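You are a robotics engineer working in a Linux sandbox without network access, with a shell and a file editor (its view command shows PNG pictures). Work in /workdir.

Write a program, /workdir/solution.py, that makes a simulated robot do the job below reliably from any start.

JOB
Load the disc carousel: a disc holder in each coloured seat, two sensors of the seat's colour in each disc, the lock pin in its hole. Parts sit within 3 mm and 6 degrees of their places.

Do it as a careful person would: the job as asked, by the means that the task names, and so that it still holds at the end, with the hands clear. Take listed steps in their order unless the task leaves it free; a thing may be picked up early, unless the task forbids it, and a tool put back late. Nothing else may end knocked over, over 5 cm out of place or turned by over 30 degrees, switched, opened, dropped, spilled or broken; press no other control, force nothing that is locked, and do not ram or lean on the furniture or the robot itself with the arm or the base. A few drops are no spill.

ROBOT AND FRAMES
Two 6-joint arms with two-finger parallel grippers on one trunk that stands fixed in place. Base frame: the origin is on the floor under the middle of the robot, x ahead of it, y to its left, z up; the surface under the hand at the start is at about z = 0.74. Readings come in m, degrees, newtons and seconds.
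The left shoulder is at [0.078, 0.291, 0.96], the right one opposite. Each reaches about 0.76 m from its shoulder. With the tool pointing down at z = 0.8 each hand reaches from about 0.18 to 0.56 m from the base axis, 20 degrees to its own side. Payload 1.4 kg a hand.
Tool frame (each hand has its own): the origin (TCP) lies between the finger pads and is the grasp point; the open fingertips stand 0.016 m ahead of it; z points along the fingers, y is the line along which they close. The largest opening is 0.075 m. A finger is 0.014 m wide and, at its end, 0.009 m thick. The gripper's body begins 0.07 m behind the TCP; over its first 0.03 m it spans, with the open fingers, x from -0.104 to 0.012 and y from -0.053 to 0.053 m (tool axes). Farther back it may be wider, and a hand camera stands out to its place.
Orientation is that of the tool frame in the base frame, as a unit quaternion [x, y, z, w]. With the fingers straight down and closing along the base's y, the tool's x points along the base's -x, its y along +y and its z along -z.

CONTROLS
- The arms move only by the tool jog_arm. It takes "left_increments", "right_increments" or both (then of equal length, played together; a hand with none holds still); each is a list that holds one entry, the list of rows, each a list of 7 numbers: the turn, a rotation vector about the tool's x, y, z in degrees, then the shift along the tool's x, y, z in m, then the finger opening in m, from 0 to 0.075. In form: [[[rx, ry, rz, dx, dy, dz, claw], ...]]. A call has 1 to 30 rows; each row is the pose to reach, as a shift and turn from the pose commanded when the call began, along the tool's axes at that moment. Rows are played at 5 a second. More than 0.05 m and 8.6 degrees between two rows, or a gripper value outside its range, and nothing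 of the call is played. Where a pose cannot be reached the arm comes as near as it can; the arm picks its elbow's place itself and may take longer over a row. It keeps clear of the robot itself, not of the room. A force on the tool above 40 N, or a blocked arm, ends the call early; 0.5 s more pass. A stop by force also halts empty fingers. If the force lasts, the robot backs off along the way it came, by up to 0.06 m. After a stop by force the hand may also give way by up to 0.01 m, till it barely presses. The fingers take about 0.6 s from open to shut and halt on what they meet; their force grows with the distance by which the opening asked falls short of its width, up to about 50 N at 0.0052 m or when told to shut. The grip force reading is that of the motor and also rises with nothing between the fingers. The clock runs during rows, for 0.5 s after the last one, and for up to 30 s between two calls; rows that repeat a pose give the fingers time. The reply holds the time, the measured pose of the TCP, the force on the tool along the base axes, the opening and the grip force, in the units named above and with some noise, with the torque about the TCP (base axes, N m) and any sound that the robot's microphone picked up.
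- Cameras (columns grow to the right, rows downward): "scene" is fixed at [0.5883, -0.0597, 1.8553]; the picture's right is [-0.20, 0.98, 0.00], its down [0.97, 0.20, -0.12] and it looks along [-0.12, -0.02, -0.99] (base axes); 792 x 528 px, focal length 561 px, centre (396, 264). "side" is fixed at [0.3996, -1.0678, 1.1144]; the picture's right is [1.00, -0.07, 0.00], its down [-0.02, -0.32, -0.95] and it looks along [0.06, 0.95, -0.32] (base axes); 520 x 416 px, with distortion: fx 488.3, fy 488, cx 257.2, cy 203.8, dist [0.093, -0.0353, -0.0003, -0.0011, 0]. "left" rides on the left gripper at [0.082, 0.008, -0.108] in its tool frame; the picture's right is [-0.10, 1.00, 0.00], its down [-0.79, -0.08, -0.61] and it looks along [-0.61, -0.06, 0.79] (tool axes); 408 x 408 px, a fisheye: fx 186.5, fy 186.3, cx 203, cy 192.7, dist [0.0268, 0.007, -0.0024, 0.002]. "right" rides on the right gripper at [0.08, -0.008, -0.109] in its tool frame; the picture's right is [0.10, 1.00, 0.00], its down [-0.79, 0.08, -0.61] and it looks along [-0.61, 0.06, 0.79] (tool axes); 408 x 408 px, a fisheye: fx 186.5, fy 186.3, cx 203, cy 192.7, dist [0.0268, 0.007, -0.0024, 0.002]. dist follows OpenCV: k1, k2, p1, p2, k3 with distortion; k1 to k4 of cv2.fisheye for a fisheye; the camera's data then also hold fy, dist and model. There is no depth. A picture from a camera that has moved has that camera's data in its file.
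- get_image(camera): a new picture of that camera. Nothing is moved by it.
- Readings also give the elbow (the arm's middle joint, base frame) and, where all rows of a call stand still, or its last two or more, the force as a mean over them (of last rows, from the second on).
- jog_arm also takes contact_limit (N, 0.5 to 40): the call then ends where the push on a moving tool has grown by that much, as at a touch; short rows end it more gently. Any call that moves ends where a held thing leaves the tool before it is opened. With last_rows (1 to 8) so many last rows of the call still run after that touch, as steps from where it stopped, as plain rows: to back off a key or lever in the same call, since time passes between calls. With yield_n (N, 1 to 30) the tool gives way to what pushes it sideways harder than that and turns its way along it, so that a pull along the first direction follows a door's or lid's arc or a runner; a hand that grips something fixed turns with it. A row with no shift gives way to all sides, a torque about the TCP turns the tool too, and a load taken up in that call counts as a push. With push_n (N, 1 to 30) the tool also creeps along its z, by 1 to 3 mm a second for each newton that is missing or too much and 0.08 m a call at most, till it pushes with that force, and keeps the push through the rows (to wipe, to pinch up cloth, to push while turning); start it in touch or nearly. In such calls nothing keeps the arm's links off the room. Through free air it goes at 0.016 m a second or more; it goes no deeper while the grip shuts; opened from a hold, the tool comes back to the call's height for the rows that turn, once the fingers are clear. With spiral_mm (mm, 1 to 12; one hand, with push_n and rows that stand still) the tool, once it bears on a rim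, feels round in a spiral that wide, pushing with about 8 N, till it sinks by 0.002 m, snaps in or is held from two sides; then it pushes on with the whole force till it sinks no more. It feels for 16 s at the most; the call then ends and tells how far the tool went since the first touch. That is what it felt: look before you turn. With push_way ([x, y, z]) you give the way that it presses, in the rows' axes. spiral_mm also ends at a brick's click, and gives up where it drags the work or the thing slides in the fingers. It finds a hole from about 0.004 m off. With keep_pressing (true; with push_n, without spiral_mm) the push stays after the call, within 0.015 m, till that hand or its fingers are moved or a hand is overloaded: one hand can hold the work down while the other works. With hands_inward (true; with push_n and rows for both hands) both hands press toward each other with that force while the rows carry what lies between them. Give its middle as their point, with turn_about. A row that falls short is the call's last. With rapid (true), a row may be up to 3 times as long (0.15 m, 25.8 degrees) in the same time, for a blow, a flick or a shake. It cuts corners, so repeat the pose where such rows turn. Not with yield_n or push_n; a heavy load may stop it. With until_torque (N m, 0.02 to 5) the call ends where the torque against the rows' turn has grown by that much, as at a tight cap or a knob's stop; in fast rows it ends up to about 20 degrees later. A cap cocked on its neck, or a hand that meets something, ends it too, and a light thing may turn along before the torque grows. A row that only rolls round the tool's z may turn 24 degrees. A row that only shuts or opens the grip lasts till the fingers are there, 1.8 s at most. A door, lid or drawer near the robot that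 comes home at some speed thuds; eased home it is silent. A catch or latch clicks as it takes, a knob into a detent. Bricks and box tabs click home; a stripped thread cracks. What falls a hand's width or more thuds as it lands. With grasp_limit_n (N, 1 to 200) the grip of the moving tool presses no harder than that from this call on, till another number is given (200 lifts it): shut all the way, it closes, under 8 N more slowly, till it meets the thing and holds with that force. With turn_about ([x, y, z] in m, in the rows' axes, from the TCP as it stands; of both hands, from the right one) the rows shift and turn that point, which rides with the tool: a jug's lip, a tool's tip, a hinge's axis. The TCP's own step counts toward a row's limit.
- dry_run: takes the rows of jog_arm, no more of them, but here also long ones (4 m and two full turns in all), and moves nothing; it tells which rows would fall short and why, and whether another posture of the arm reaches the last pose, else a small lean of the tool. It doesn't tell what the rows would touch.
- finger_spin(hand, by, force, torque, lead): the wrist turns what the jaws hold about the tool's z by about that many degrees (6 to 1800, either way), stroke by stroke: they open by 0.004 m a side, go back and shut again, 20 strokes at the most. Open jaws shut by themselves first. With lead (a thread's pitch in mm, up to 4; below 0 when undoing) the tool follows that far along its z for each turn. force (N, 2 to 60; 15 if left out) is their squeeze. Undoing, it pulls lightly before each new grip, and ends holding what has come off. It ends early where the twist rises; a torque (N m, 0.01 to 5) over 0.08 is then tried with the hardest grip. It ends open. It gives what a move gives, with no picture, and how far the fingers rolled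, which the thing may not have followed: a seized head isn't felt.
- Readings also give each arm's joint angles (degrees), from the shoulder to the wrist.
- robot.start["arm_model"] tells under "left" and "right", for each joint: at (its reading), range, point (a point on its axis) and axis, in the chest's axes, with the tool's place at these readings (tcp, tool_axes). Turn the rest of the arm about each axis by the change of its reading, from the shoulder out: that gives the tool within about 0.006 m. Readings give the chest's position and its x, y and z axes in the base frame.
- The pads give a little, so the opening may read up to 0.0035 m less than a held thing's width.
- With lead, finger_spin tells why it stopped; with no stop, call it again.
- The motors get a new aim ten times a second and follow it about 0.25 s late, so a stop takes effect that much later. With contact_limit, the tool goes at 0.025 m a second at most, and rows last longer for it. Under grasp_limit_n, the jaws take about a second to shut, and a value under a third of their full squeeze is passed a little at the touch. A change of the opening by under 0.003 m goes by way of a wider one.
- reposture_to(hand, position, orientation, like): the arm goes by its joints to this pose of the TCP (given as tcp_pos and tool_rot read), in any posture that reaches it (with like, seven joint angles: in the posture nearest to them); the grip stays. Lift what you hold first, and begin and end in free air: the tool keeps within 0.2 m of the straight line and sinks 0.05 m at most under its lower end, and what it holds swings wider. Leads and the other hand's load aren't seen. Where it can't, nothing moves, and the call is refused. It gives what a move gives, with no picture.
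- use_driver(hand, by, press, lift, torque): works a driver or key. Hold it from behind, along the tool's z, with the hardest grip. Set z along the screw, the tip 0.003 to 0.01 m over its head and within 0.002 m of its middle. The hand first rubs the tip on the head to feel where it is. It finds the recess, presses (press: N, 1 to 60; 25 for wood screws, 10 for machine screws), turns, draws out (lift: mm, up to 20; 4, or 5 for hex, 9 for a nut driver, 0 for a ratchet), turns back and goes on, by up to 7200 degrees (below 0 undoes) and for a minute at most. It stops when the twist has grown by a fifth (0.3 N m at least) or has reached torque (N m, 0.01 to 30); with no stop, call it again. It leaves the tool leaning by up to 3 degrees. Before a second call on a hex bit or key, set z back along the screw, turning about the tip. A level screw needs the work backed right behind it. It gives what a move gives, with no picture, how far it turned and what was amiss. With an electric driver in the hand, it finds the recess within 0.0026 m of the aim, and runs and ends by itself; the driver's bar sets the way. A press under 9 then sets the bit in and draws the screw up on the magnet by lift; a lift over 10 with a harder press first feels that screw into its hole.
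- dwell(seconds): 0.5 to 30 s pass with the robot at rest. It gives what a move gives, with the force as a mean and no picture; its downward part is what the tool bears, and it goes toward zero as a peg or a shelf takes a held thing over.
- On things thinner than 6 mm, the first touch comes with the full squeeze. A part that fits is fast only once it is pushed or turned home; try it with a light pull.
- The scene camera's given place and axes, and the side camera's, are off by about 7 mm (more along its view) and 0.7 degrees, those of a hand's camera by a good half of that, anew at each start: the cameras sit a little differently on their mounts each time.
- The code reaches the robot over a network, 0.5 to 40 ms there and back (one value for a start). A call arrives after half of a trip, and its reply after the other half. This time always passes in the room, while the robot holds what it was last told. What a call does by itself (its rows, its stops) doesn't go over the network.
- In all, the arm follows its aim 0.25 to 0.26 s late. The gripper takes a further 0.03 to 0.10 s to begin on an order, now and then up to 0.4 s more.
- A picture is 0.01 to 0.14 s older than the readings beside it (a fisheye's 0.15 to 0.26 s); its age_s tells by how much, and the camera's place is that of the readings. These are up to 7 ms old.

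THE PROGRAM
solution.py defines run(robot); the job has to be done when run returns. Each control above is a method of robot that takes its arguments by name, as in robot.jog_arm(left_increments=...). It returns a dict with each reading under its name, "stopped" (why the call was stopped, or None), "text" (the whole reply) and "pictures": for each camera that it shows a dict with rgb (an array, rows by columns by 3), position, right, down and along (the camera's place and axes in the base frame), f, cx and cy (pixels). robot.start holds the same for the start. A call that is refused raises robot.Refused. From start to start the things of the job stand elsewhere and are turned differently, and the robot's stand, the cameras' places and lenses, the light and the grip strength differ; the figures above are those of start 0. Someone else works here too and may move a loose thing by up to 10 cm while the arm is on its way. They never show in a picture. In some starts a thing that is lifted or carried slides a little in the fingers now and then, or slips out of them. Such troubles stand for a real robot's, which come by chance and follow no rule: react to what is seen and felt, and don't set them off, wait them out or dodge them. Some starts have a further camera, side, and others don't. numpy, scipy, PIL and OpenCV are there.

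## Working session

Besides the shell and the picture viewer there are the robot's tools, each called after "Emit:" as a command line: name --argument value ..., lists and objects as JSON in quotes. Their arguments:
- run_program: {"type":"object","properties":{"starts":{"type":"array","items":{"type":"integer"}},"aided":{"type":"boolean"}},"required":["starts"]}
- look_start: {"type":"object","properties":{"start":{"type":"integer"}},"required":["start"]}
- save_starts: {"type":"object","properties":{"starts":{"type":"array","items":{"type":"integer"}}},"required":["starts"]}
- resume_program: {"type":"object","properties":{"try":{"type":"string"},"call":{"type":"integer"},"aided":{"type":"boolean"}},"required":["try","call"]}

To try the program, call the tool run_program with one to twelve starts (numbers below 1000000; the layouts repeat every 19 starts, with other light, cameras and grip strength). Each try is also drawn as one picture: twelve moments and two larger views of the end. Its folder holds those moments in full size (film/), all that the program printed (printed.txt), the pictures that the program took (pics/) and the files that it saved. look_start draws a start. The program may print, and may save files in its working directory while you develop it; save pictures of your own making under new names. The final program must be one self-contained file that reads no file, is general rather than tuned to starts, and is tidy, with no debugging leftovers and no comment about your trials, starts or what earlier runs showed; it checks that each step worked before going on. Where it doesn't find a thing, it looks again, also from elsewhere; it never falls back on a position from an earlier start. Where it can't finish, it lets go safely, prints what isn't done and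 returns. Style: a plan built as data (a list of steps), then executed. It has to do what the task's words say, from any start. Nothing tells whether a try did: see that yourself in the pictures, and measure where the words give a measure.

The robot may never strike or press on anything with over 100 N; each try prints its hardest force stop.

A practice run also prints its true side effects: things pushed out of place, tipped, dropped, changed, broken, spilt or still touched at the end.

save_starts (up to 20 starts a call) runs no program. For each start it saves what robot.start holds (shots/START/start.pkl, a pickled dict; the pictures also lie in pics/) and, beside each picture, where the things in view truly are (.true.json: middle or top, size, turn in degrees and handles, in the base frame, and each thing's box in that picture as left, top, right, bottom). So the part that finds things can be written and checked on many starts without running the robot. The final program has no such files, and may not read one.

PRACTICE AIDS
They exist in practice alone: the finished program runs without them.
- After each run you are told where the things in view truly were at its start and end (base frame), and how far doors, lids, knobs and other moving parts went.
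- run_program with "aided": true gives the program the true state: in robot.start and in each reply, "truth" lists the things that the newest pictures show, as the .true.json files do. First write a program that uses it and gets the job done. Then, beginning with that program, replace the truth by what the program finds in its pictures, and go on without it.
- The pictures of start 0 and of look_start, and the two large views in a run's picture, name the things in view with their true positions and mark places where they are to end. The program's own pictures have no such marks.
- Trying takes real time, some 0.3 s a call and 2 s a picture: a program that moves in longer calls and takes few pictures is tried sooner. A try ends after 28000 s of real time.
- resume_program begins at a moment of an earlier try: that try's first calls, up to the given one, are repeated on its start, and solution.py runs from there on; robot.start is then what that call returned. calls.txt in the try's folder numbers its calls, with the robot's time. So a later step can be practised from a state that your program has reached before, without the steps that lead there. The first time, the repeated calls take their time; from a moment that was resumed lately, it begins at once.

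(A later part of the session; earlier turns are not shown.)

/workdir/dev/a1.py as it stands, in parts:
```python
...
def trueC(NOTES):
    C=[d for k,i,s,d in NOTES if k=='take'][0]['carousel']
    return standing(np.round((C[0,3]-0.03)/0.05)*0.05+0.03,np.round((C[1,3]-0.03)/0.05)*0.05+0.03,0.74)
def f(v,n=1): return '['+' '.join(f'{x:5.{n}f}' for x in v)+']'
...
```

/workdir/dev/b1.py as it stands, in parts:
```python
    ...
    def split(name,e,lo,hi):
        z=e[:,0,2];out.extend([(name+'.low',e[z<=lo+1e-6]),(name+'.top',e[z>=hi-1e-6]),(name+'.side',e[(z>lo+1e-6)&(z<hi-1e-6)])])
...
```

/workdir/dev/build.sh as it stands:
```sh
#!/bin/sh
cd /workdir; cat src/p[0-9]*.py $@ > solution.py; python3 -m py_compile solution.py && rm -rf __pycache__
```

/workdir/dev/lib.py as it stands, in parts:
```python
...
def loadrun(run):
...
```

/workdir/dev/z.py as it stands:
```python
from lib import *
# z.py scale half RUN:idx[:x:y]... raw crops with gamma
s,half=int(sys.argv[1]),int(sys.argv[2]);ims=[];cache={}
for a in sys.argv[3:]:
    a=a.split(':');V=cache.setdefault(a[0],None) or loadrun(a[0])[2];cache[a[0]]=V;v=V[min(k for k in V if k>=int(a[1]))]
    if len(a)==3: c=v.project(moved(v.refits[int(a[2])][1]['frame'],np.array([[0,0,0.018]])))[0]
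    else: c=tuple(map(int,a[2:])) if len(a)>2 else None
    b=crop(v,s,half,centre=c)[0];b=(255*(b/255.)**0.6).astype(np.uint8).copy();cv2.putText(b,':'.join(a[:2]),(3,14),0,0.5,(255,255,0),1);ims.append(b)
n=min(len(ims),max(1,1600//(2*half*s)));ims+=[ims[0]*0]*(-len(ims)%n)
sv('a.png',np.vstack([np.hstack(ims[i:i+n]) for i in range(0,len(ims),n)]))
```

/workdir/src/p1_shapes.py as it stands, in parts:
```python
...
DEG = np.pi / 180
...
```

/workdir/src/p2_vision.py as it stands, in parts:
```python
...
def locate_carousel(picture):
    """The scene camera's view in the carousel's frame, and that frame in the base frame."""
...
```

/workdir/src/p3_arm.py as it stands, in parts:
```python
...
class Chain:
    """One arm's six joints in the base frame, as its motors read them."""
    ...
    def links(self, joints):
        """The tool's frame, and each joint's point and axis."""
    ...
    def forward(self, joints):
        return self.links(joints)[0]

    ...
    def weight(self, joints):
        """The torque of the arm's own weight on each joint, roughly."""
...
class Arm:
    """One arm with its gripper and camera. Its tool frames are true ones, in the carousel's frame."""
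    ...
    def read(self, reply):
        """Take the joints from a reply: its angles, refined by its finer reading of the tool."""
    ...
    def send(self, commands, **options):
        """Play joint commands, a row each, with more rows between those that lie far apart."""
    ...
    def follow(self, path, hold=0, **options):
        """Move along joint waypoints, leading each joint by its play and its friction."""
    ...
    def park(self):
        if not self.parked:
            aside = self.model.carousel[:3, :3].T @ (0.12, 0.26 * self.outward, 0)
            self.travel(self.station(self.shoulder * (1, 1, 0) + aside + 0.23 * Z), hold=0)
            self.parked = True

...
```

```bash
cd /workdir; export OMP_NUM_THREADS=1 OPENBLAS_NUM_THREADS=1; grep -h "STEP disc holder in the purple" runs/015_start*/log.txt | cut -c1-330; python3 dev/a2.py 015_9:501 | grep -A4 "^015_9 501" | cut -c1-120; awk '$1>=165 && $1<=207' runs/015_start11/log.txt | cut -c1-150; rm -f tmp/a.png; python3 dev/z.py 2 100 015_7:120 015_7:125 015_7:333 015_7:338 015_9:519 015_9:523 015_9:528 015_11:171
```

```text
  41 STEP disc holder in the purple seat loose [('ora', 0.97), ('pur', 0.92), ('bla', 0.84), ('red', 0.94), ('gre', 0.82), ('red', 0.9), ('gre', 0.81), ('bla', 0.91), ('pur', 0.94), ('yel', 0.88), ('bla', 0.82), ('bla', 0.85), ('bla', 0.8), ('blu', 0.83), ('blu', 0.9), ('yel', 0.88)]
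  41 STEP disc holder in the purple seat loose [('ora', 0.96), ('red', 0.9), ('red', 0.93), ('yel', 0.88), ('bla', 0.74), ('bla', 0.82), ('bla', 0.85), ('gre', 0.82), ('bla', 0.82), ('bla', 0.84), ('gre', 0.91), ('blu', 0.94), ('yel', 0.85), ('blu', 0.86), ('pur', 0.92), ('pur', 0.88)]
  41 STEP disc holder in the purple seat loose [('ora', 0.93), ('red', 0.92), ('red', 0.83), ('yel', 0.88), ('blu', 0.95), ('blu', 0.87), ('yel', 0.91), ('pur', 0.9), ('pur', 0.87), ('gre', 0.87), ('bla', 0.91), ('gre', 0.9), ('bla', 0.77), ('bla', 0.88), ('bla', 0.8), ('bla', 0.74)]
  41 STEP disc holder in the purple seat loose [('ora', 0.97), ('red', 0.94), ('yel', 0.92), ('blu', 0.84), ('blu', 0.89), ('pur', 0.9), ('pur', 0.94), ('red', 0.95), ('yel', 0.93), ('gre', 0.8), ('bla', 0.8), ('gre', 0.94), ('bla', 0.89), ('bla', 0.65), ('bla', 0.91), ('bla', 0.87)]
015_9 501 r gre w11 t41 el70 n16 err [ -8.3  -0.6   0.0  -0.3] tilt 2 slot err [ -0.4   0.4  -0.3] end [  7.5   0.7  10.
      528 err [ -8.6   0.1  -0.3  -0.4] tilt 2 off [ 28.0 -50.5 -57.0  77.4] [] True
      532 err [ -8.0  -0.2  -0.2  -0.4] tilt 2 off [  8.3   1.1  30.0  -0.0] [ -0.7   0.1  -0.1] True
      535 err [ -8.3  -0.9   0.2  -0.4] tilt 2 off [  8.3   1.1  15.0  -0.0] [ -0.7  -0.0  -0.3] True
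      546 err [ -8.5  -0.7   0.1  -0.2] tilt 2 off [  8.1  -0.2   9.0  -1.0] [ -0.5  -0.2  -0.6] True
 165   grip [61.3 61.3] 0.0
 166   line z [107.4] miss [-0.8 1.3 -2.8] F [-0.4, -0.7, -1.6]
 168   look l True 229 0.85 tip moved [0.7 0.4 -0.1] q [48, 54, 58, 68, 88, -4]
 168     refit black 89 0.96 [-0.2 0.2 0.0][0.0 0.0 -0.4] at [-74.7 -53.6 46.0] -144.0
 168   placed off [-0.1 -0.5 0.0][0.0 0.0 -0.0]
 168 STEP disc holder in the blue seat loose 12
 168  TAKE left black [-59.5 153.4 0.0] tilt 22 w [58.0] pad [0.0 0.0 20.0] skew [0. 0.] cost 3.6 last True
 171   look l True 104 0.79 tip moved [0.8 0.3 0.2] q [17, 16, 125, 22, 72, -43]
 171     refit black 116 0.97 [0.0 -0.0 0.0][0.0 0.0 -0.0] at [-57.3 154.8 0.0] -79.2
 172   line z [45.3] miss [0.2 -0.5 -0.3] F [-0.2, 0.1, 2.4]
 174   look l True 69 0.68 tip moved [-0.8 -0.5 0.4] q [17, 22, 128, 14, 72, -43]
 174     refit black 6 0.05 [0.0 0.5 0.0][0.0 0.0 -0.1] at [-56.8 154.9 0.0] -79.3
 175   settle True 1 [-1.2 -1.1 0.1] -> [-0.6 -0.6 0.2][0.0 0.1 -0.2]
 176   line z [29.3] miss [-0.7 0.8 -1.6] F [-1.4, -0.3, 2.4]
 177   settle True 1 [-0.7 0.8 -1.5] -> [0.5 -0.6 1.3][-0.3 0.2 0.1]
 179   look l False 19 0.95 tip moved [0.2 -0.1 0.1] q [17, 24, 129, 11, 72, -43]
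 179     refit black 8 0.08 [0.4 -1.7 0.0][0.0 0.0 1.5] at [-58.5 154.2 0.0] -77.8
 180   grip [0.0 0.0] 44.7
 181   grip [65.0 64.7] 0.1
 181 TROUBLE the fingers missed the part
 181 STEP disc holder in the blue seat loose 12
 182  TAKE right black [-58.5 154.2 0.0] tilt 28 w [58.0] pad [0.0 0.0 20.0] skew [0. 0.] cost 5.7 last True
 186   look r True 34 0.92 tip moved [-0.9 -0.9 -1.3] q [54, 72, 28, 60, 69, -43]
 186     refit black 8 0.06 [-1.4 0.7 0.0][0.0 0.0 -0.4] at [-58.1 155.8 0.0] -78.2
 187   line z [44.8] miss [0.0 1.0 2.0] F [0.2, 0.6, 1.2]
 189   look r True 33 0.94 tip moved [0.8 -0.8 -0.7] q [54, 73, 34, 54, 69, -43]
 189     refit black 5 0.05 [1.2 -0.7 0.0][0.0 0.0 -0.0] at [-58.5 154.5 0.0] -78.2
 190   settle True 1 [1.3 1.5 1.3] -> [-0.2 -0.8 1.8][-0.4 0.4 0.0]
 191   line z [28.8] miss [-1.7 -1.8 -3.8] F [1.9, 1.8, 0.1]
 195   settle True 4 [-1.8 -1.9 -3.8] -> [-0.4 -0.1 -0.1][0.1 -0.3 -0.0]
 197   look r True 27 0.79 tip moved [0.6 0.4 0.4] q [54, 72, 39, 49, 69, -43]
 197     refit black 8 0.08 [1.4 -0.7 0.0][0.0 0.0 0.0] at [-58.9 153.0 0.0] -78.2
 198   grip [0.0 0.0] 45.4
 199   grip [65.0 65.0] 0.1
 199 TROUBLE the fingers missed the part
 199 STEP disc holder in the blue seat loose 12
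 201  TAKE left black [-58.9 153.0 0.0] tilt 28 w [58.0] pad [0.0 0.0 20.0] skew [0. 0.] cost 6.2 last True
 204   look l True 105 0.76 tip moved [0.0 0.0 0.0] q [14, 16, 126, 23, 63, -59]
 204 TROUBLE the part has been moved
 204 STEP disc holder in the blue seat loose 11
 206 TROUBLE no such part can be reached
 206 STEP green sensor in the inner slot loose 11
 206  TAKE right green [156.4 -371.2 0.0] tilt 16 w [10.6] pad [0.0 0.0 26.0] skew [0. 0.] cost 0.9 last True
```

View /workdir/tmp/a.png

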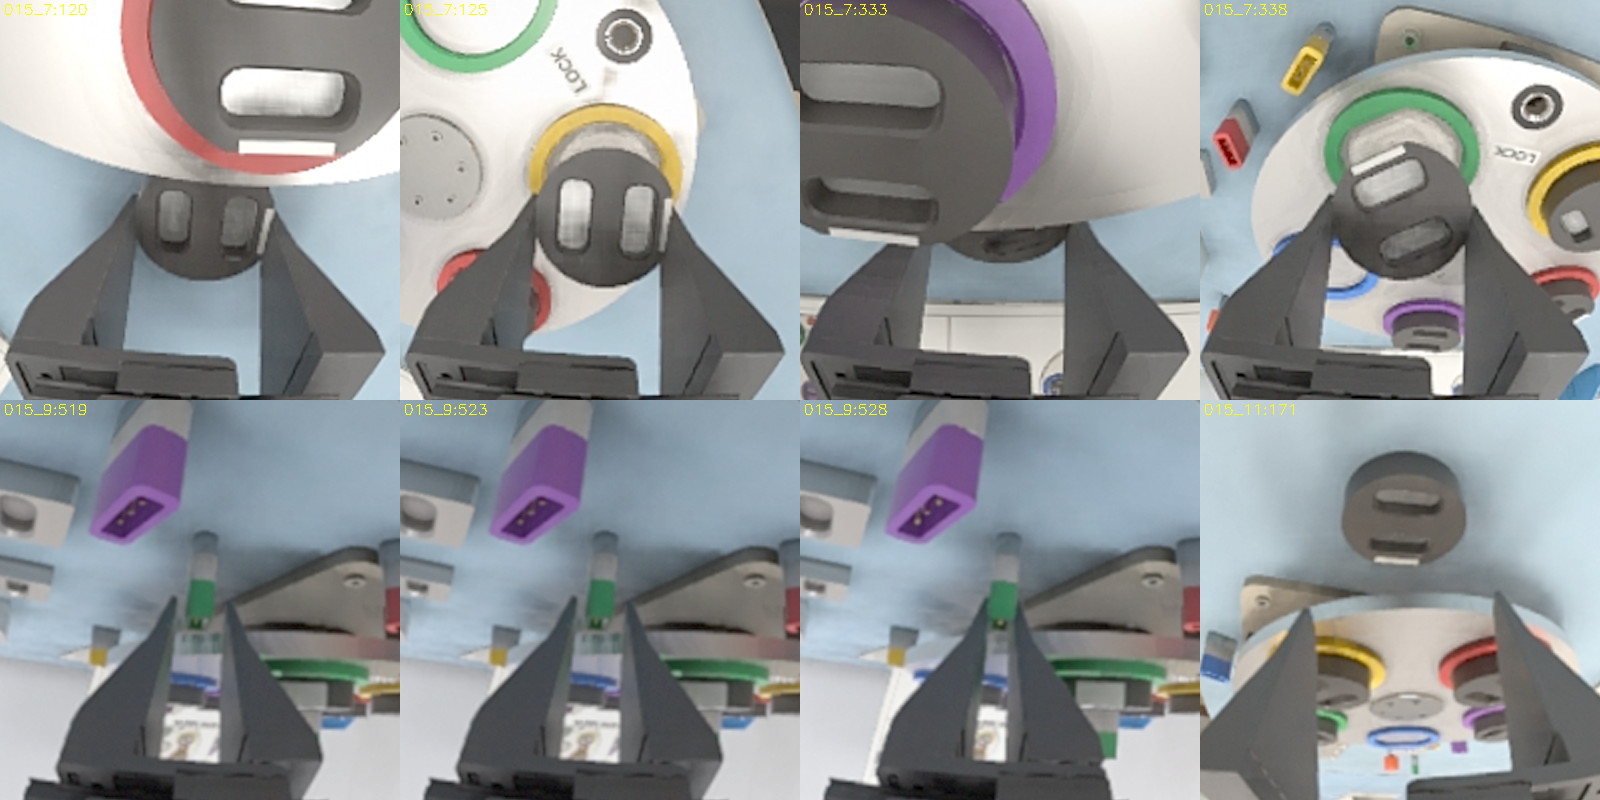

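```bash
cd /workdir; export OMP_NUM_THREADS=1 OPENBLAS_NUM_THREADS=1; awk '$1>=895 && $1<=1018' runs/015_start9/log.txt | grep -v "refit black" | cut -c1-170 | awk 'NR<=26 || NR>50'; echo; awk '$1>=113 && $1<=136' runs/015_start8/log.txt | cut -c1-170; python3 - <<'EOF'
import sys;sys.path.insert(0,'dev')
from a1 import *
LOG,NOTES,V=loadrun('015_8');C=trueC(NOTES)
for i in range(124,134):
    n,kw,r,_=LOG[i];print(i,n,r.get('time_s'),r.get('left_tcp_pos'),r.get('left_width'),r.get('left_gripper_force'),[(t['centre'],t['yaw'],t.get('tilt')) for t in r.get('truth',[]) if 'disc' in t['name'] and t['centre'][1]>0.1],{k:v for k,v in r.items() if 'sound' in k or 'heard' in k})
EOF
```

```text
 896   look r True 185 1.02 tip moved [-0.7 0.7 0.8] q [22, 54, 52, 64, 93, 3]
 896     refit blue 23 1.05 [0.2 -0.0 0.0][0.0 0.0 0.2] at [32.3 -99.8 57.0] 108.0
 896   placed off [0.6 -0.1 0.0][0.0 0.0 0.2]
 896 STEP purple sensor in the inner slot loose 7
 896  TAKE right purple [-156.3 -169.5 0.0] tilt 33 w [25.1] pad [0.0 0.0 32.0] skew [0. 0.] cost 2.7 last True
 899   look r True 95 0.83 tip moved [0.2 -1.5 -0.4] q [13, 10, 133, 28, 62, -64]
 899     refit purple 58 1.0 [0.2 0.3 0.0][0.0 0.0 0.1] at [-156.6 -169.2 0.0] 80.0
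 900   line z [62.4] miss [-0.1 0.5 -0.2] F [-0.3, -2.0, 2.1]
 902   look r True 75 0.73 tip moved [-0.9 0.1 0.3] q [13, 14, 136, 20, 62, -64]
 902     refit purple 56 0.97 [-0.1 0.1 0.0][0.0 0.0 -0.6] at [-156.8 -169.3 0.0] 79.4
 902   settle True 0 [-0.7 0.6 0.1] -> [-0.7 0.6 0.1][-0.2 0.4 0.9]
 903   line z [40.4] miss [-0.9 0.6 0.2] F [0.6, -0.1, 2.4]
 905   settle True 2 [-0.9 0.6 0.2] -> [-0.6 -0.2 -0.5][0.0 0.3 0.0]
 907   look r True 57 0.66 tip moved [-0.2 0.3 0.1] q [13, 19, 138, 14, 62, -63]
 907     refit purple 43 0.74 [-0.0 -0.3 0.0][0.0 0.0 0.3] at [-156.4 -169.3 0.0] 79.6
 908   grip [0.0 23.8] 55.2
 910   look r True 59 0.63 tip moved [0.3 -0.0 0.2] q [13, 19, 138, 14, 62, -63]
 911   line z [75.2] miss [-1.7 -0.2 1.1] F [-0.3, -0.4, -3.6]
 911   held off [-0.0 0.0 0.4][0.0 -0.0 0.0]
 911  PUT [78.2 -0.2 57.0]
 914   look r True 87 0.93 tip moved [-0.3 -0.5 -0.9] q [32, 61, 40, 53, 108, 27]
 915   line z [112.0] miss [0.2 0.2 1.7] F [0.7, 0.1, 1.6]
 917   look r True 88 0.94 tip moved [0.1 0.0 -0.4] q [32, 61, 44, 49, 109, 27]
 925   settle False 8 [-1.1 -0.8 7.4] -> [-1.5 -0.9 3.4][-0.4 1.0 -0.2]
 926   dip [8.8] moved [-1.4 -0.9 -3.7] F [0.2, 0.1, 1.4]
 928   look r True 95 0.97 tip moved [-0.5 -0.3 0.1] q [32, 63, 42, 51, 109, 27]
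 987   line z [94.8] miss [-4.6 -0.6 13.6] F [-11.2, -8.2, -0.9]
 989   look r True 103 0.92 tip moved [-1.3 -1.0 0.7] q [32, 66, 34, 59, 108, 28]
 989   MISSED [-13.4 -8.0 11.8]
 990   dip [-3.5] moved [0.3 0.3 4.7] F [-2.4, -1.5, -0.4]
 998   settle False 8 [-14.6 -8.4 4.8] -> [-0.6 -0.3 0.9][-1.4 3.0 0.0]
 999   dip [6.4] moved [0.2 -0.6 -2.5] F [4.1, 2.7, 0.4]
1001   look r False 2 0.02 tip moved [6.5 4.4 15.8] q [32, 73, 18, 65, 108, 27]
1001   MISSED [7.8 4.2 26.0]
1002   dip [-3.5] moved [-6.2 -4.9 -10.3] F [1.3, 1.0, -2.3]
1010   settle False 8 [3.4 0.8 -10.2] -> [4.9 3.1 17.7][-0.4 1.8 -0.3]
1011   dip [23.1] moved [3.6 2.1 -3.0] F [-2.3, -1.4, 2.6]
1013   look r False 1 0.01 tip moved [7.9 5.3 24.4] q [32, 71, 15, 64, 108, 28]
1013   MISSED [21.8 13.7 65.1]
1014   dip [-3.5] moved [8.7 5.9 29.7] F [-0.1, 0.0, 4.2]
1015 TEXT {'stopped': 'stopped in row 3 (right hand): the arm was blocked; the commanded pose is now the measured one', 'stops so far': 1, 'stopped in row 3 (right hand)'
1015 TROUBLE the right arm was stopped: stopped in row 3 (right hand): the arm was blocked; the commanded pose is now the measured one
1015 STEP purple sensor in the inner slot loose 6
1015  TAKE right purple [156.9 -259.3 0.0] tilt 41 w [25.1] pad [0.0 0.0 32.0] skew [0. 0.] cost 4.5 last True
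1016 TEXT {'stops so far': 1}
1016   line z [178.7] miss [-6.1 -3.4 -6.0] F [8.4, 7.9, 7.1]
1017 TEXT {'stopped': 'stopped (right hand): the arm was blocked; the commanded pose is now the measured one', 'stops so far': 2, 'stopped (right hand)': 'the arm was blo
1018 TEXT {'stopped': 'stopped in row 3 (right hand): the force on the tool passed its limit at 40 N (the readings are from after the stop); the commanded pose is now the
1018 TROUBLE the right arm was stopped: stopped in row 3 (right hand): the force on the tool passed its limit at 40 N (the readings are from after the stop); the commande
1018 STEP purple sensor in the inner slot loose 6
1018  TAKE right purple [156.9 -259.3 0.0] tilt 50 w [10.6] pad [0.0 0.0 26.0] skew [0. 0.] cost 4.8 last True

 114   look l True 249 0.86 tip moved [0.8 -0.6 -0.2] q [34, 41, 81, 57, 89, 102]
 114     refit black 81 0.86 [0.6 -0.0 0.0][0.0 0.0 0.8] at [28.0 87.9 46.0] 71.9
 114   placed off [0.3 0.5 0.0][0.0 0.0 -0.1]
 114 STEP disc holder in the yellow seat loose 14
 114  TAKE left black [121.3 269.6 0.0] tilt 0 w [54.3] pad [-1.9 0.0 16.0] skew [0. 0.] cost 1.9 last True
 118   look l False 0 0.0 tip moved [0.0 -0.0 0.1] q [19, 43, 84, 50, 91, -99]
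 118     refit black 125 0.98 [-0.0 0.0 0.0][0.0 0.0 -0.0] at [121.1 269.5 0.0] 151.2
 119   line z [42.0] miss [0.5 -0.6 0.1] F [0.0, -0.6, 2.4]
 121   look l False 0 0.0 tip moved [0.0 -0.0 0.1] q [19, 47, 86, 44, 91, -100]
 121     refit black 122 0.96 [-0.2 -0.4 0.0][0.0 0.0 0.0] at [121.5 269.8 0.0] 151.2
 121   settle True 0 [0.2 -0.8 0.2] -> [0.2 -0.8 0.2][-0.2 -0.2 -0.2]
 122   line z [26.0] miss [-2.4 1.1 -2.9] F [-2.7, 1.5, 1.2]
 124   settle True 2 [-2.4 1.1 -2.9] -> [0.2 0.1 -0.0][0.1 -0.1 -0.2]
 126   look l False 0 0.0 tip moved [0.0 0.0 -0.0] q [19, 48, 87, 42, 91, -100]
 126     refit black 113 0.9 [0.0 0.0 0.0][0.0 0.0 0.0] at [121.4 269.8 0.0] 151.2
 127   grip [0.0 53.4] 49.8
 129   look l False 0 0.0 tip moved [0.0 -0.0 -0.0] q [19, 48, 87, 42, 91, -100]
 129     refit black 77 0.96 [0.0 0.0 -0.0][-0.1 0.0 0.7] at [121.5 269.7 -0.1] 151.7
 130 TEXT {'stopped': 'stopped in row 4 (left hand): the held thing left the tool; the commanded pose is now the measured one', 'stopped in row 4 (left hand)': 'the held 
 130 TROUBLE the left arm was stopped: stopped in row 4 (left hand): the held thing left the tool; the commanded pose is now the measured one
 130 STEP disc holder in the yellow seat loose 13
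 130  TAKE left black [-142.9 273.0 0.0] tilt 0 w [54.3] pad [-1.9 0.0 16.0] skew [0. 0.] cost 2.4 last True
 131   line z [165.0] miss [-1.1 0.6 -1.8] F [-2.0, -0.4, -2.8]
 135   look l False 0 0.0 tip moved [0.0 -0.0 0.0] q [40, 4, 142, 32, 90, -42]
 135     refit black 118 0.96 [-0.0 0.0 0.0][0.0 0.0 0.0] at [-141.5 269.3 0.0] -172.9
 136   line z [42.0] miss [0.3 -0.7 -0.7] F [-0.1, 0.6, 2.0]
124 jog_arm 190.8 [0.5023, 0.1932, 0.7645] 0.0697 0.0 [([0.239, 0.201, 0.75], -82.0, 0), ([0.502, 0.199, 0.75], -119.0, 0)] {}
125 jog_arm 191.7 [0.5023, 0.1932, 0.7645] 0.0697 0.0 [([0.239, 0.201, 0.75], -82.0, 0), ([0.502, 0.199, 0.75], -119.0, 0)] {}
126 get_image None None None None [([0.239, 0.201, 0.75], -82.0, 0), ([0.502, 0.199, 0.75], -119.0, 0)] {}
127 jog_arm 193.3 [0.5021, 0.1933, 0.7644] 0.0534 49.8 [([0.239, 0.201, 0.75], -82.0, 0), ([0.502, 0.199, 0.75], -119.0, 0)] {}
128 jog_arm 194.2 [0.5021, 0.1933, 0.7644] 0.0534 49.3 [([0.239, 0.201, 0.75], -82.0, 0), ([0.503, 0.199, 0.75], -119.0, 0)] {}
129 get_image None None None None [([0.239, 0.201, 0.75], -82.0, 0), ([0.503, 0.199, 0.75], -119.0, 0)] {}
130 jog_arm 196.6 [0.5005, 0.1949, 0.798] 0.0 39.1 [([0.239, 0.201, 0.75], -82.0, 0), ([0.499, 0.201, 0.75], -119.0, 0)] {}
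131 jog_arm 198.7 [0.5004, 0.1965, 0.9017] 0.0639 0.0 [([0.239, 0.201, 0.75], -82.0, 0), ([0.499, 0.201, 0.75], -119.0, 0)] {}
132 reposture_to 199.4 [0.5005, 0.1963, 0.9018] 0.0639 0.1 [([0.239, 0.201, 0.75], -82.0, 0), ([0.499, 0.201, 0.75], -119.0, 0)] {}
133 jog_arm 203.3 [0.2341, 0.1935, 0.8116] 0.0639 0.0 [([0.239, 0.201, 0.75], -82.0, 0), ([0.499, 0.201, 0.75], -119.0, 0)] {}
```

```bash
cd /workdir; export OMP_NUM_THREADS=1 OPENBLAS_NUM_THREADS=1; cat > dev/a4.py <<'EOF'
from a1 import *
LOG,NOTES,V=loadrun(sys.argv[1]);a,b=map(int,sys.argv[2:4])
for k,i,s,d in NOTES:
    if k=='send' and a<=i-1<=b:
        r=LOG[i-1][2]
        print(i-1,len(d['cmds']),'q0',f(d['q0'][1:4]/DEG),'lead',f((d['cmds'][-min(2,len(d['cmds']))]-d['q0'])[1:4]/DEG),'end',f((d['cmds'][-1]-d['q0'])[1:4]/DEG),'got',f((d['q']-d['q0'])[1:4]/DEG),'F',r[s+'_contact_force'],'t',r['time_s'])
EOF
python3 dev/a4.py 015_9 914 940; python3 dev/a4.py 015_9 984 1003
```

```text
915 6 q0 [ 60.6  39.9  53.1] lead [  1.5   4.6  -4.6] end [  1.5   4.6  -4.6] got [  0.7   4.0  -4.0] F [0.7, 0.1, 1.6] t 1052.8
916 2 q0 [ 61.3  44.0  49.2] lead [  0.0   0.0   0.0] end [  0.0   0.0   0.0] got [  0.1  -0.2   0.2] F [-0.8, -0.5, 0.0] t 1053.7
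918 3 q0 [ 61.4  43.8  49.4] lead [  1.2   0.0  -1.2] end [  0.4   0.0  -0.3] got [  0.3  -0.0  -0.2] F [0.7, 0.0, 0.0] t 1055.1
919 3 q0 [ 61.7  43.7  49.2] lead [  0.0   0.0   0.0] end [  0.0   0.0   0.0] got [  0.1  -0.2   0.2] F [-2.9, -1.1, -0.5] t 1056.2
920 3 q0 [ 61.8  43.5  49.4] lead [  0.0   0.0  -1.0] end [  0.0   0.0  -0.2] got [  0.0  -0.2   0.1] F [1.1, 0.1, 0.5] t 1057.3
921 3 q0 [ 61.8  43.3  49.5] lead [  1.0   0.0   0.0] end [  0.2   0.0   0.0] got [  0.4  -0.4   0.5] F [-3.4, -1.7, -0.3] t 1058.4
922 3 q0 [ 62.2  42.9  49.9] lead [  0.0   0.0  -1.1] end [  0.0   0.0  -0.3] got [ -0.1   0.1  -0.6] F [-0.1, -0.6, -0.2] t 1059.6
923 3 q0 [ 62.0  43.0  49.3] lead [  0.0   0.0   0.6] end [  0.0   0.0   0.3] got [  0.0  -0.1   0.6] F [-1.4, -0.7, -0.3] t 1060.7
924 3 q0 [ 62.1  42.9  49.9] lead [  0.0   0.0  -1.0] end [  0.0   0.0  -0.3] got [  0.1  -0.5  -0.2] F [-1.3, -0.8, 0.4] t 1061.8
925 3 q0 [ 62.2  42.4  49.8] lead [  0.0   1.2   0.0] end [  0.0   0.5   0.0] got [  0.1   0.3   0.5] F [-5.4, -3.8, -0.4] t 1062.9
926 4 q0 [ 62.3  42.7  50.3] lead [  1.6   0.0   0.0] end [  0.9   0.0   0.0] got [  0.4  -0.1   0.2] F [0.2, 0.1, 1.4] t 1064.2
927 2 q0 [ 62.6  42.6  50.5] lead [  0.0   0.0   0.0] end [  0.0   0.0   0.0] got [  0.1  -0.2   0.2] F [-1.0, 0.2, 0.3] t 1065.2
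929 4 q0 [ 62.7  42.4  50.7] lead [ -1.8   0.0   0.0] end [ -0.4   0.0   0.0] got [ -0.2  -0.4   0.5] F [8.2, 5.7, 0.5] t 1066.6
930 3 q0 [ 62.5  42.0  51.2] lead [  0.0   0.0  -1.6] end [  0.0   0.0  -0.8] got [  0.3  -0.6  -0.5] F [-4.7, -3.0, 0.2] t 1067.8
931 3 q0 [ 62.8  41.4  50.7] lead [  0.0   0.0   0.0] end [  0.0   0.0   0.0] got [  0.3  -1.1   0.8] F [1.2, -0.4, -1.1] t 1069.1
932 3 q0 [ 63.1  40.3  51.6] lead [  1.1   0.0   0.0] end [  0.3   0.0   0.0] got [  0.6  -1.4   1.3] F [-8.8, -6.3, -1.5] t 1070.3
933 3 q0 [ 63.8  38.9  52.8] lead [  1.0   0.0  -1.1] end [  0.3   0.0  -0.3] got [  0.1   0.2  -0.4] F [-5.7, -4.2, -0.7] t 1071.5
934 3 q0 [ 63.9  39.1  52.4] lead [  0.9   0.0   0.0] end [  0.2   0.0   0.0] got [  0.2  -0.3   0.3] F [2.0, 1.6, 0.0] t 1072.6
935 3 q0 [ 64.0  38.8  52.7] lead [  0.0   0.0   0.0] end [  0.0   0.0   0.0] got [  0.2  -0.3   0.3] F [-4.0, -3.1, -0.7] t 1073.7
936 3 q0 [ 64.2  38.5  53.0] lead [  0.0   0.0  -1.1] end [  0.0   0.0  -0.2] got [ -0.2   0.2  -0.3] F [-4.2, -2.7, 0.4] t 1075.0
937 3 q0 [ 64.0  38.7  52.7] lead [  1.0   0.0   0.0] end [  0.2   0.0   0.0] got [  0.1  -0.3   0.4] F [4.7, 4.2, 0.2] t 1076.3
938 4 q0 [ 64.1  38.4  53.0] lead [  1.9   0.0   0.0] end [  1.1   0.0   0.0] got [  1.1  -0.9   0.5] F [-7.6, -5.2, -0.1] t 1077.6
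939 2 q0 [ 65.2  37.5  53.6] lead [  0.0   0.0   0.0] end [  0.0   0.0   0.0] got [ -0.0  -0.0  -0.0] F [-1.4, -0.6, -0.9] t 1078.5
984 3 q0 [ 68.9  19.0  67.5] lead [  1.0   0.0   0.0] end [  0.3   0.0   0.0] got [ -0.0  -1.8   0.1] F [-4.4, -2.2, 1.0] t 1126.5
985 3 q0 [ 68.9  17.3  67.6] lead [  1.2   2.4   0.0] end [  0.5   1.5   0.0] got [  1.4  -1.1   1.3] F [-3.2, -1.3, 1.1] t 1127.6
986 4 q0 [ 70.3  16.2  68.9] lead [  1.9   0.0   0.0] end [  1.2   0.0   0.0] got [  2.7   0.4   0.9] F [1.8, 0.6, -2.1] t 1129.0
987 9 q0 [ 73.0  16.6  69.8] lead [ -5.8  17.3 -12.4] end [ -5.8  17.3 -12.4] got [ -7.0  18.0 -10.8] F [-11.2, -8.2, -0.9] t 1131.3
988 2 q0 [ 66.0  34.6  59.0] lead [  0.0   0.0   0.0] end [  0.0   0.0   0.0] got [  0.1  -0.5   0.2] F [-2.8, -3.0, 0.2] t 1132.2
990 4 q0 [ 66.1  34.1  59.2] lead [ -1.8   0.0   0.0] end [ -0.4   0.0   0.0] got [  0.2  -1.4   1.2] F [-2.4, -1.5, -0.4] t 1133.7
991 3 q0 [ 66.3  32.7  60.4] lead [  0.9   0.0  -1.8] end [  0.2   0.0  -1.5] got [  0.7  -1.3  -0.6] F [1.4, 0.7, 0.7] t 1134.9
992 3 q0 [ 67.0  31.4  59.8] lead [  1.0   0.0  -2.0] end [  0.3   0.0  -1.5] got [  0.2  -0.4  -1.0] F [-2.7, -2.3, -1.1] t 1136.0
993 3 q0 [ 67.2  30.9  58.7] lead [  1.2   0.0  -1.8] end [  0.5   0.0  -1.1] got [  1.2  -1.1  -0.5] F [-1.5, -2.4, -1.6] t 1137.2
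994 3 q0 [ 68.4  29.8  58.2] lead [  0.0   0.0   0.0] end [  0.0   0.0   0.0] got [  0.5  -1.5   0.9] F [-0.9, -0.1, 0.0] t 1138.3
995 3 q0 [ 68.9  28.3  59.1] lead [  0.0   1.1   0.0] end [  0.0   0.3   0.0] got [  1.9  -2.3   1.8] F [-0.1, 0.3, 0.0] t 1139.6
996 3 q0 [ 70.8  26.0  60.9] lead [ -2.0  -0.7   0.0] end [ -0.6  -0.4   0.0] got [  0.1  -2.5   0.7] F [4.8, 4.2, -0.7] t 1140.7
997 3 q0 [ 70.9  23.5  61.6] lead [  0.0   1.9   0.0] end [  0.0   1.1   0.0] got [  1.9  -2.9   2.2] F [4.5, 3.5, -0.5] t 1141.8
998 3 q0 [ 72.8  20.6  63.8] lead [  0.0   0.0   0.0] end [  0.0   0.0   0.0] got [ -0.0   0.4  -0.0] F [2.8, 2.0, -0.5] t 1142.9
999 4 q0 [ 72.8  21.0  63.8] lead [  1.3   0.0   0.0] end [  0.7   0.0   0.0] got [  1.2  -2.0   1.0] F [4.1, 2.7, 0.4] t 1144.3
1000 2 q0 [ 74.0  19.0  64.8] lead [  0.0   0.0   0.0] end [  0.0   0.0   0.0] got [ -0.7  -1.4   0.0] F [-4.4, -2.9, 1.5] t 1145.2
1002 4 q0 [ 73.3  17.5  64.9] lead [ -1.9   0.0   0.0] end [ -0.3   0.0   0.0] got [  1.2  -0.5   1.5] F [1.3, 1.0, -2.3] t 1146.7
1003 3 q0 [ 74.5  17.0  66.3] lead [ -3.1   0.0   1.1] end [ -1.5   0.0   0.8] got [ -2.7   2.6  -0.3] F [2.7, 3.0, 2.0] t 1147.9
```

```bash
cd /workdir; export OMP_NUM_THREADS=1 OPENBLAS_NUM_THREADS=1; cat > dev/a5.py <<'EOF'
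from a1 import *
def data(run,side):
    LOG,NOTES,V=loadrun(run);ch=Chain(LOG[0][2],side);R=[]
    for k,i,s,d in NOTES:
        if k=='send' and s==side:
            r=LOG[i-1][2]
            if r.get('stopped') or LOG[i-1][0]!='jog_arm': break
            T,P,A=ch.links(d['q']);J=np.c_[np.cross(A,T[:3,3]-P),A]
            tau=J@np.r_[r[s+'_contact_force'],r[s+'_torque']]
            c=d['cmds'][-1];Tc,P,A=ch.links(c);J=np.c_[np.cross(A,-P+ch.forward(ch.first)[:3,3]),A]
            R.append((i-1,d['q'],c-d['q'],tau,np.linalg.inv(J.T),T[2,3],d['width'],ch.weight(d['q'])))
    return [np.array(x) for x in zip(*R)]
if __name__=='__main__':
  for a in sys.argv[1:]:
    run,side=a.split(':');i,q,lead,tau,Ji,z,w,W=data(run,side);ok=(q[:,2]>55*DEG)
    kp=np.array([np.polyfit(lead[ok,k],tau[ok,k],1)[0] for k in range(6)])
    res=tau/kp-lead;print(a,len(i),'kp',f(kp,0),'res mean',f(res[ok].mean(0)/DEG,2),'sd',f(res[ok].std(0)/DEG,2))
    wt=1/res[ok].std(0);x=np.linalg.lstsq((Ji[ok]*wt[:,None]).reshape(-1,6),(res[ok]*wt).ravel(),rcond=None)[0];r2=res-Ji@x
    print('    rigid',f(x[:3]*1000,2),f(x[3:]/DEG,2),'sd',f(r2[ok].std(0)/DEG,2),'mean',f(r2[ok].mean(0)/DEG,2))
    for lo,hi in((15,30),(30,45),(45,60),(60,80),(80,110),(110,150)):
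        m=(q[:,2]>lo*DEG)&(q[:,2]<=hi*DEG)
        if m.sum()>3: print('      el',lo,m.sum(),'mean',f(res[m].mean(0)/DEG,2),'sd',f(res[m].std(0)/DEG,2))
EOF
python3 dev/a5.py 015_9:right 015_8:right 015_7:right 015_11:right 015_11:left
```

```text
015_9:right 528 kp [   -8   -63   -30    -1    -1    -3] res mean [ 1.02 -0.12 -0.73 -10.42  0.42  0.72] sd [ 2.62  0.45  1.54 26.82  4.82  1.55]
    rigid [ 2.50  6.00 -2.69] [ 0.79 -0.92  0.77] sd [ 2.64  0.45  1.51 26.90  4.83  1.57] mean [ 0.00  0.01 -0.09 -10.14  0.51  0.38]
      el 15 60 mean [-0.33  0.19 -0.43  0.57  0.79  0.10] sd [ 3.16  1.01  1.88 43.23  5.66  2.26]
      el 30 74 mean [ 1.18 -0.30 -1.06 -24.81 -1.79  0.35] sd [ 3.83  0.92  2.40 55.31  6.07  3.39]
      el 45 122 mean [ 0.09 -0.34 -1.05 -17.77  0.04  0.06] sd [ 2.07  0.63  2.08 40.88  4.34  1.84]
      el 60 163 mean [ 1.16 -0.16 -0.75 -10.87  0.59  0.79] sd [ 2.85  0.41  1.46 25.71  4.41  1.75]
      el 80 51 mean [ 1.70 -0.17 -1.26 -19.68  0.18  1.38] sd [ 2.72  0.43  1.45 24.04  5.06  1.53]
      el 110 56 mean [ 0.52  0.05 -0.24 -1.74  0.35  0.22] sd [ 1.69  0.43  0.81 11.07  5.77  0.75]
015_8:right 1739 kp [    6   -32     3   -19    -2    -3] res mean [ 0.90  0.01  7.71 -0.83  1.91 -0.02] sd [ 2.63  0.88 15.41  1.95  2.49  2.00]
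    rigid [ 0.57 -0.64  3.34] [-2.08  0.30  1.53] sd [ 2.64  0.87 15.26  1.90  2.46  2.02] mean [ 0.00  0.00  5.61  0.04  0.32  0.43]
      el 15 98 mean [ 0.44  0.41  1.80 -1.33  0.99  0.92] sd [ 4.06  1.60 18.60  3.42  2.53  4.45]
      el 30 191 mean [ 1.32  0.23  5.33 -1.12  1.58  0.93] sd [ 3.79  2.02 27.09  4.38  2.30  4.84]
      el 45 264 mean [ 0.86  0.20  2.04 -0.23  1.47  0.54] sd [ 3.18  1.53 22.86  3.35  2.52  3.01]
      el 60 294 mean [ 1.70 -0.21 11.24 -1.34  2.04  0.65] sd [ 3.36  1.13 17.75  2.29  2.50  2.81]
      el 80 718 mean [ 0.66  0.09  7.53 -0.84  2.01 -0.27] sd [ 2.25  0.72 14.40  1.70  2.39  1.36]
      el 110 172 mean [ 0.34  0.08  3.48  0.02  1.48 -0.58] sd [ 1.80  0.71 10.93  1.49  2.64  1.51]
015_7:right 723 kp [  -12   -57   -55    -7    -2    -2] res mean [-0.20  0.04 -0.08 -0.49  0.82 -0.30] sd [ 0.90  0.40  0.67  3.38  3.32  1.51]
    rigid [ 0.47 -0.72  0.25] [-0.16 -0.36 -0.05] sd [ 0.89  0.41  0.67  3.38  3.32  1.51] mean [-0.00  0.00 -0.00 -0.27  0.57 -0.15]
      el 30 10 mean [ 0.20 -0.49 -0.60 -3.80 -0.05 -1.02] sd [ 1.24  0.46  1.27  5.84  2.98  1.70]
      el 45 50 mean [-0.14 -0.17 -0.27 -1.38  0.12  0.60] sd [ 1.09  0.88  1.29  6.79  2.72  2.04]
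      el 60 69 mean [ 0.12  0.05 -0.13 -0.54 -0.06 -0.14] sd [ 1.14  0.53  0.81  4.31  3.06  2.19]
      el 80 297 mean [-0.22  0.01 -0.05 -0.37  0.85 -0.37] sd [ 0.92  0.36  0.67  3.40  3.24  1.49]
      el 110 286 mean [-0.24  0.09 -0.08 -0.56  0.96 -0.36] sd [ 0.77  0.32  0.53  2.51  3.48  1.28]
015_11:right 360 kp [  -25   -42   -63     7    -3    -5] res mean [-0.04  0.02  0.03 -0.01  0.05 -0.01] sd [ 0.47  0.68  0.65  4.51  1.52  0.91]
    rigid [ 0.35 -0.41  0.13] [-0.13 -0.03  0.04] sd [ 0.47  0.68  0.64  4.50  1.52  0.91] mean [-0.00 -0.02  0.01  0.03 -0.06  0.08]
      el 30 46 mean [-0.05 -0.25 -0.07  0.48  0.09 -0.11] sd [ 0.91  1.33  1.32  9.72  2.11  1.84]
      el 45 204 mean [-0.18 -0.21 -0.17  1.69  0.35 -0.26] sd [ 0.89  1.17  1.20  8.69  2.02  1.59]
      el 60 24 mean [ 0.16 -0.02  0.05  0.43 -0.58  0.01] sd [ 0.53  0.67  0.64  4.85  1.64  1.04]
      el 80 71 mean [-0.10  0.07  0.08 -0.21  0.25  0.00] sd [ 0.44  0.53  0.59  3.80  1.50  0.74]
      el 110 13 mean [-0.11 -0.07  0.01 -0.22  0.30 -0.20] sd [ 0.36  0.23  0.21  1.62  1.38  0.38]
015_11:left 192 kp [  -26   -38   -82    21    -6    -7] res mean [-0.17  0.08  0.04  0.03  0.35 -0.03] sd [ 0.47  0.78  0.49  1.56  0.95  0.70]
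    rigid [ 0.13  0.56 -0.30] [ 0.25 -0.07  0.16] sd [ 0.47  0.78  0.49  1.56  0.96  0.71] mean [ 0.00  0.01  0.01  0.12  0.12  0.00]
      el 30 8 mean [ 0.29 -0.30 -0.45  0.85 -0.18 -0.16] sd [ 0.35  1.70  0.79  3.42  0.77  1.62]
      el 45 56 mean [-0.18  0.05  0.05 -0.09  0.32 -0.05] sd [ 0.65  1.15  0.74  2.31  0.91  1.19]
      el 60 59 mean [-0.09  0.04  0.04  0.02  0.13 -0.01] sd [ 0.52  0.90  0.58  1.90  0.84  0.85]
      el 80 37 mean [-0.24  0.07  0.12 -0.14  0.45 -0.02] sd [ 0.47  0.71  0.45  1.40  0.99  0.56]
      el 110 32 mean [-0.18  0.05 -0.14  0.49  0.54 -0.07] sd [ 0.35  0.34  0.33  0.73  1.15  0.44]
```

```bash
cd /workdir; export OMP_NUM_THREADS=1 OPENBLAS_NUM_THREADS=1; python3 - <<'EOF'
import sys;sys.path.insert(0,'dev')
from a1 import *
LOG,NOTES,V=loadrun('015_9')
print(LOG[1000][2]['text'][:1500].split('truth')[0]);print(LOG[1017][2]['text'][:500])
# drift of still joints and lags through the run, by time
for run,side in (('015_9','right'),('015_8','right'),('015_7','right')):
    LOG,NOTES,V=loadrun(run)
    S=[(i,d) for k,i,s,d in NOTES if k=='send' and s==side]
    print(run)
    for c in range(0,len(S),max(60,len(S)//10)):
        B=S[c:c+max(60,len(S)//10)];L=np.array([(d['cmds'][-1]-d['q']) for i,d in B])/DEG
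        print('  ',B[0][0],'el',int(np.median([d['q'][2]/DEG for i,d in B])),'median cmd-q',f(np.median(L,0),2),'mid',f((np.percentile(L,10,0)+np.percentile(L,90,0))/2,2),'half',f((np.percentile(L,90,0)-np.percentile(L,10,0))/2,2))
EOF
```

```text
time_s: 1145.2
left_tcp_pos: [0.1763, 0.5772, 0.9638]
left_tool_rot: [-0.531, 0.847, -0.001, 0.0]
left_contact_force: [0.3, -0.7, -0.3]
left_torque: [0.01, 0.01, 0.04]
left_width: 0.0645
left_gripper_force: 0.1
left_joint angles: [-66.9, 15.9, 0.0, 90.1, 74.0, 89.9, -2.7]
left_elbow: [0.0974, 0.387, 1.2127]
right_tcp_pos: [0.5691, -0.0177, 0.8591]
right_tool_rot: [-0.008, 0.966, -0.032, 0.258]
right_contact_force: [-4.4, -2.9, 1.5]
right_torque: [0.06, -0.08, -0.02]
right_width: 0.0238
right_gripper_force: 54.9
right_joint angles: [32.3, 73.3, 0.0, 17.5, 64.8, 108.3, 27.3]
right_elbow: [0.2908, -0.1568, 1.0359]
right joints allow a turn about the tool's z of: [10.0, 0.0]
chest position: [-0.0, -0.0001, 0.96]
chest axes: [[1.0, 0.0, 0.0], [0.0, 1.0, 0.0], [0.0, 0.0, 1.0]]
time_s: 1163.1
left_tcp_pos: [0.1763, 0.5772, 0.9638]
left_tool_rot: [-0.531, 0.847, -0.001, 0.0]
left_contact_force: [-0.1, -0.1, -0.1]
left_torque: [-0.02, -0.03, 0.04]
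left_width: 0.0645
left_gripper_force: 0.1
left_joint angles: [-66.9, 15.9, 0.0, 90.1, 74.0, 89.9, -2.7]
left_elbow: [0.0974, 0.387, 1.2127]
right_tcp_pos: [0.5527, -0.0266, 0.8752]
right_tool_rot: [-0.009, 0.971, -0.045, 0.234]
right_contact_force: [-7.0, -3.8, -0.5]
right_torque: [0.03, -0.08, 0.02]
right_width: 0.0411
right_
015_9
   3 el 42 median cmd-q [-0.04  0.08 -0.02 -0.08  0.01 -0.00] mid [-0.07  0.15 -0.25 -0.31 -0.05 -0.00] half [ 0.15  0.97  0.90  0.77  0.26  0.26]
   472 el 84 median cmd-q [ 0.01  0.03 -0.02 -0.22 -0.00 -0.01] mid [ 0.00  0.61  0.01 -0.67 -0.01 -0.04] half [ 0.11  0.81  0.34  0.83  0.20  0.15]
   546 el 79 median cmd-q [ 0.00 -0.02  0.07 -0.11  0.01 -0.00] mid [-0.00 -0.13  0.13 -0.17  0.00  0.02] half [ 0.08  0.21  0.14  0.18  0.05  0.16]
   612 el 75 median cmd-q [ 0.02  0.00  0.04 -0.06  0.00 -0.00] mid [ 0.01  0.00  0.11 -0.15 -0.01  0.00] half [ 0.07  0.14  0.17  0.19  0.06  0.14]
   677 el 71 median cmd-q [-0.01  0.00  0.07 -0.08 -0.00  0.00] mid [ 0.02  0.19  0.17 -0.17 -0.02 -0.03] half [ 0.09  0.35  0.21  0.22  0.07  0.15]
   747 el 53 median cmd-q [-0.01 -0.02  0.10 -0.11 -0.00  0.00] mid [ 0.01 -0.07  0.23 -0.24  0.00  0.02] half [ 0.06  0.18  0.30  0.28  0.08  0.10]
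   815 el 57 median cmd-q [ 0.00  0.01  0.05 -0.09 -0.00 -0.00] mid [-0.00  0.37  0.21 -0.28 -0.03 -0.04] half [ 0.12  0.48  0.25  0.32  0.11  0.20]
   892 el 40 median cmd-q [ 0.01 -0.06  0.27 -0.27 -0.01  0.00] mid [ 0.02 -0.16  0.74 -0.57 -0.08  0.02] half [ 0.09  0.76  0.93  0.68  0.15  0.10]
   963 el 18 median cmd-q [-0.00 -0.55  0.09 -0.17  0.00 -0.01] mid [-0.15 -3.73 -0.82  2.71  0.02 -0.31] half [ 0.24  5.02  3.01  4.43  0.13  0.42]
   1029 el 61 median cmd-q [-0.02  0.02 -0.03  0.03 -0.00  0.01] mid [-0.11 -0.02 -0.10  0.03 -0.07  0.04] half [ 0.16  0.76  0.31  0.33  0.14  0.10]
   1145 el 93 median cmd-q [-0.26 -0.96  0.51 -0.01 -0.40  0.44] mid [-0.26 -0.96  0.51 -0.01 -0.40  0.44] half [ 0.00  0.00  0.00  0.00  0.00  0.00]
015_8
   3 el 55 median cmd-q [ 0.36 -0.07  0.67 -0.33 -0.01  0.05] mid [ 0.24 -0.10  0.78  0.06 -0.01  0.05] half [ 0.27  0.55  0.96  1.10  0.16  0.15]
   319 el 61 median cmd-q [ 0.05 -0.12 -0.02 -0.20 -0.03  0.01] mid [ 0.07 -0.15 -0.08 -0.20 -0.06  0.01] half [ 0.10  0.34  0.46  0.39  0.33  0.13]
   583 el 86 median cmd-q [ 0.05 -0.08  0.00 -0.23 -0.42 -0.02] mid [ 0.07 -0.15 -0.01 -0.23 -0.33 -0.04] half [ 0.10  0.27  0.10  0.26  0.32  0.11]
   775 el 109 median cmd-q [ 0.02 -0.16  0.02 -0.37 -0.07 -0.03] mid [ 0.03 -0.13  0.07 -0.37 -0.38 -0.06] half [ 0.10  0.32  0.10  0.25  0.41  0.13]
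   967 el 85 median cmd-q [ 0.05 -0.21  0.13 -0.38 -0.24 -0.08] mid [ 0.06 -0.20  0.25 -0.42 -0.22 -0.11] half [ 0.09  0.25  0.25  0.29  0.15  0.13]
   1157 el 68 median cmd-q [ 0.02 -0.10  0.14 -0.38 -0.34 -0.09] mid [ 0.04 -0.08  0.26 -0.39 -0.37 -0.12] half [ 0.09  0.23  0.32  0.32  0.30  0.15]
   1349 el 94 median cmd-q [ 0.01 -0.00 -0.00 -0.28 -0.44 -0.01] mid [ 0.02  0.02 -0.03 -0.25 -0.42 -0.02] half [ 0.10  0.27  0.21  0.32  0.31  0.12]
   1542 el 74 median cmd-q [ 0.00 -0.01  0.02 -0.32 -0.49 -0.01] mid [ 0.01  0.14  0.10 -0.33 -0.46 -0.05] half [ 0.09  0.39  0.21  0.30  0.29  0.08]
   1742 el 30 median cmd-q [ 0.02 -0.20  0.17 -0.15 -0.28 -0.02] mid [ 0.01 -0.22  0.25 -0.19 -0.32 -0.05] half [ 0.08  0.40  0.83  0.63  0.27  0.11]
   1932 el 78 median cmd-q [-0.01 -0.27  0.34 -0.64 -0.25 -0.04] mid [-0.03 -0.16  0.49 -0.67 -0.44 -0.17] half [ 0.13  0.63  0.53  0.56  0.43  0.25]
   2182 el 104 median cmd-q [-0.08 -0.34  0.17 -0.45 -0.09 -0.17] mid [-0.17 -0.04  0.40 -0.59 -0.19 -0.26] half [ 0.17  0.93  0.45  0.35  0.16  0.22]
015_7
   3 el 63 median cmd-q [-0.02  0.02  0.00 -0.01 -0.01  0.01] mid [-0.06  0.08  0.15 -0.08 -0.07  0.02] half [ 0.14  0.68  0.49  0.32  0.25  0.19]
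   124 el 106 median cmd-q [ 0.00  0.02  0.00 -0.00 -0.00  0.00] mid [ 0.02  0.08  0.02 -0.15 -0.02  0.01] half [ 0.10  0.26  0.05  0.35  0.08  0.09]
   204 el 105 median cmd-q [ 0.02  0.01 -0.01  0.02  0.00  0.01] mid [ 0.01  0.15 -0.03  0.01  0.01  0.02] half [ 0.10  0.19  0.07  0.20  0.09  0.12]
   282 el 106 median cmd-q [ 0.01  0.03  0.01 -0.02  0.01  0.02] mid [ 0.03  0.31  0.24 -0.29  0.17  0.00] half [ 0.12  0.36  0.29  0.44  0.23  0.15]
   367 el 130 median cmd-q [ 0.01  0.00  0.01 -0.01  0.00  0.02] mid [-0.01  0.09  0.05 -0.07  0.00  0.04] half [ 0.08  0.16  0.08  0.14  0.05  0.11]
   445 el 128 median cmd-q [ 0.00 -0.00  0.00  0.00  0.02  0.01] mid [ 0.00  0.07  0.11 -0.01  0.01  0.05] half [ 0.08  0.12  0.16  0.10  0.07  0.11]
   524 el 109 median cmd-q [-0.01  0.00  0.01  0.00  0.00 -0.01] mid [-0.03 -0.04  0.20 -0.12 -0.05 -0.01] half [ 0.11  0.54  0.32  0.30  0.15  0.19]
   653 el 96 median cmd-q [-0.03  0.01  0.01 -0.03 -0.01 -0.00] mid [-0.07  0.10  0.22 -0.18 -0.02 -0.03] half [ 0.13  0.45  0.41  0.35  0.09  0.11]
   748 el 87 median cmd-q [-0.03  0.01  0.01  0.00 -0.00 -0.01] mid [-0.05  0.11  0.28 -0.19 -0.04 -0.07] half [ 0.13  0.28  0.41  0.39  0.13  0.16]
   842 el 119 median cmd-q [ 0.00 -0.00  0.03 -0.04 -0.00 -0.00] mid [ 0.00 -0.05  0.36 -0.12 -0.01  0.03] half [ 0.17  0.27  0.38  0.28  0.09  0.14]
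   938 el 116 median cmd-q [-0.01 -0.04 -0.19  0.03 -0.05 -0.05] mid [-0.23 -0.33 -0.24  0.19 -0.23 -0.06] half [ 0.27  0.41  0.19  0.18  0.21  0.05]
```

```bash
cd /workdir; cat > dev/e10.py <<'EOF'


def run(robot):
    view,C=locate_carousel(robot.start["pictures"]["scene"])
    arms=[Arm(robot,s,C) for s in('left','right')]
    arms[0].park();arm=arms[1]
    f=lambda v:'['+' '.join(f'{x/DEG:5.2f}' for x in v)+']'
    for phase in range(2):
        for q in ([30,62,36,52,108,27],[10,50,60,60,90,0],[20,25,100,50,85,-40]):
            q=np.radians(q);arm.follow([q-np.radians([0,15,0,0,0,0])],1);arm.follow([q-np.radians([0,6,0,0,0,0])],1)
            if phase:
                aim=arm.chain.forward(arm.command)
                arm.read(robot.reposture_to(hand=arm.side,position=aim[:3,3].tolist(),orientation=Rotation.from_matrix(aim[:3,:3]).as_quat().tolist()))
            home=arm.joints;L=[]
            for sg in (1,-1,1,-1):
                arm.send([home+sg*1.5*DEG]);arm.send([home]*3);L.append(home-arm.joints)
            arm.send([arm.joints]*2);q0=arm.joints
            for _ in range(6): arm.send([arm.joints]*2)
            L=np.array(L);print(phase,round(q[2]/DEG),'bias',f(L.mean(0)),'half',f((L[1::2]-L[::2]).mean(0)/2),'drift6',f(arm.joints-q0))
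EOF
sh dev/build.sh dev/e10.py
```

```text
(no output)
```

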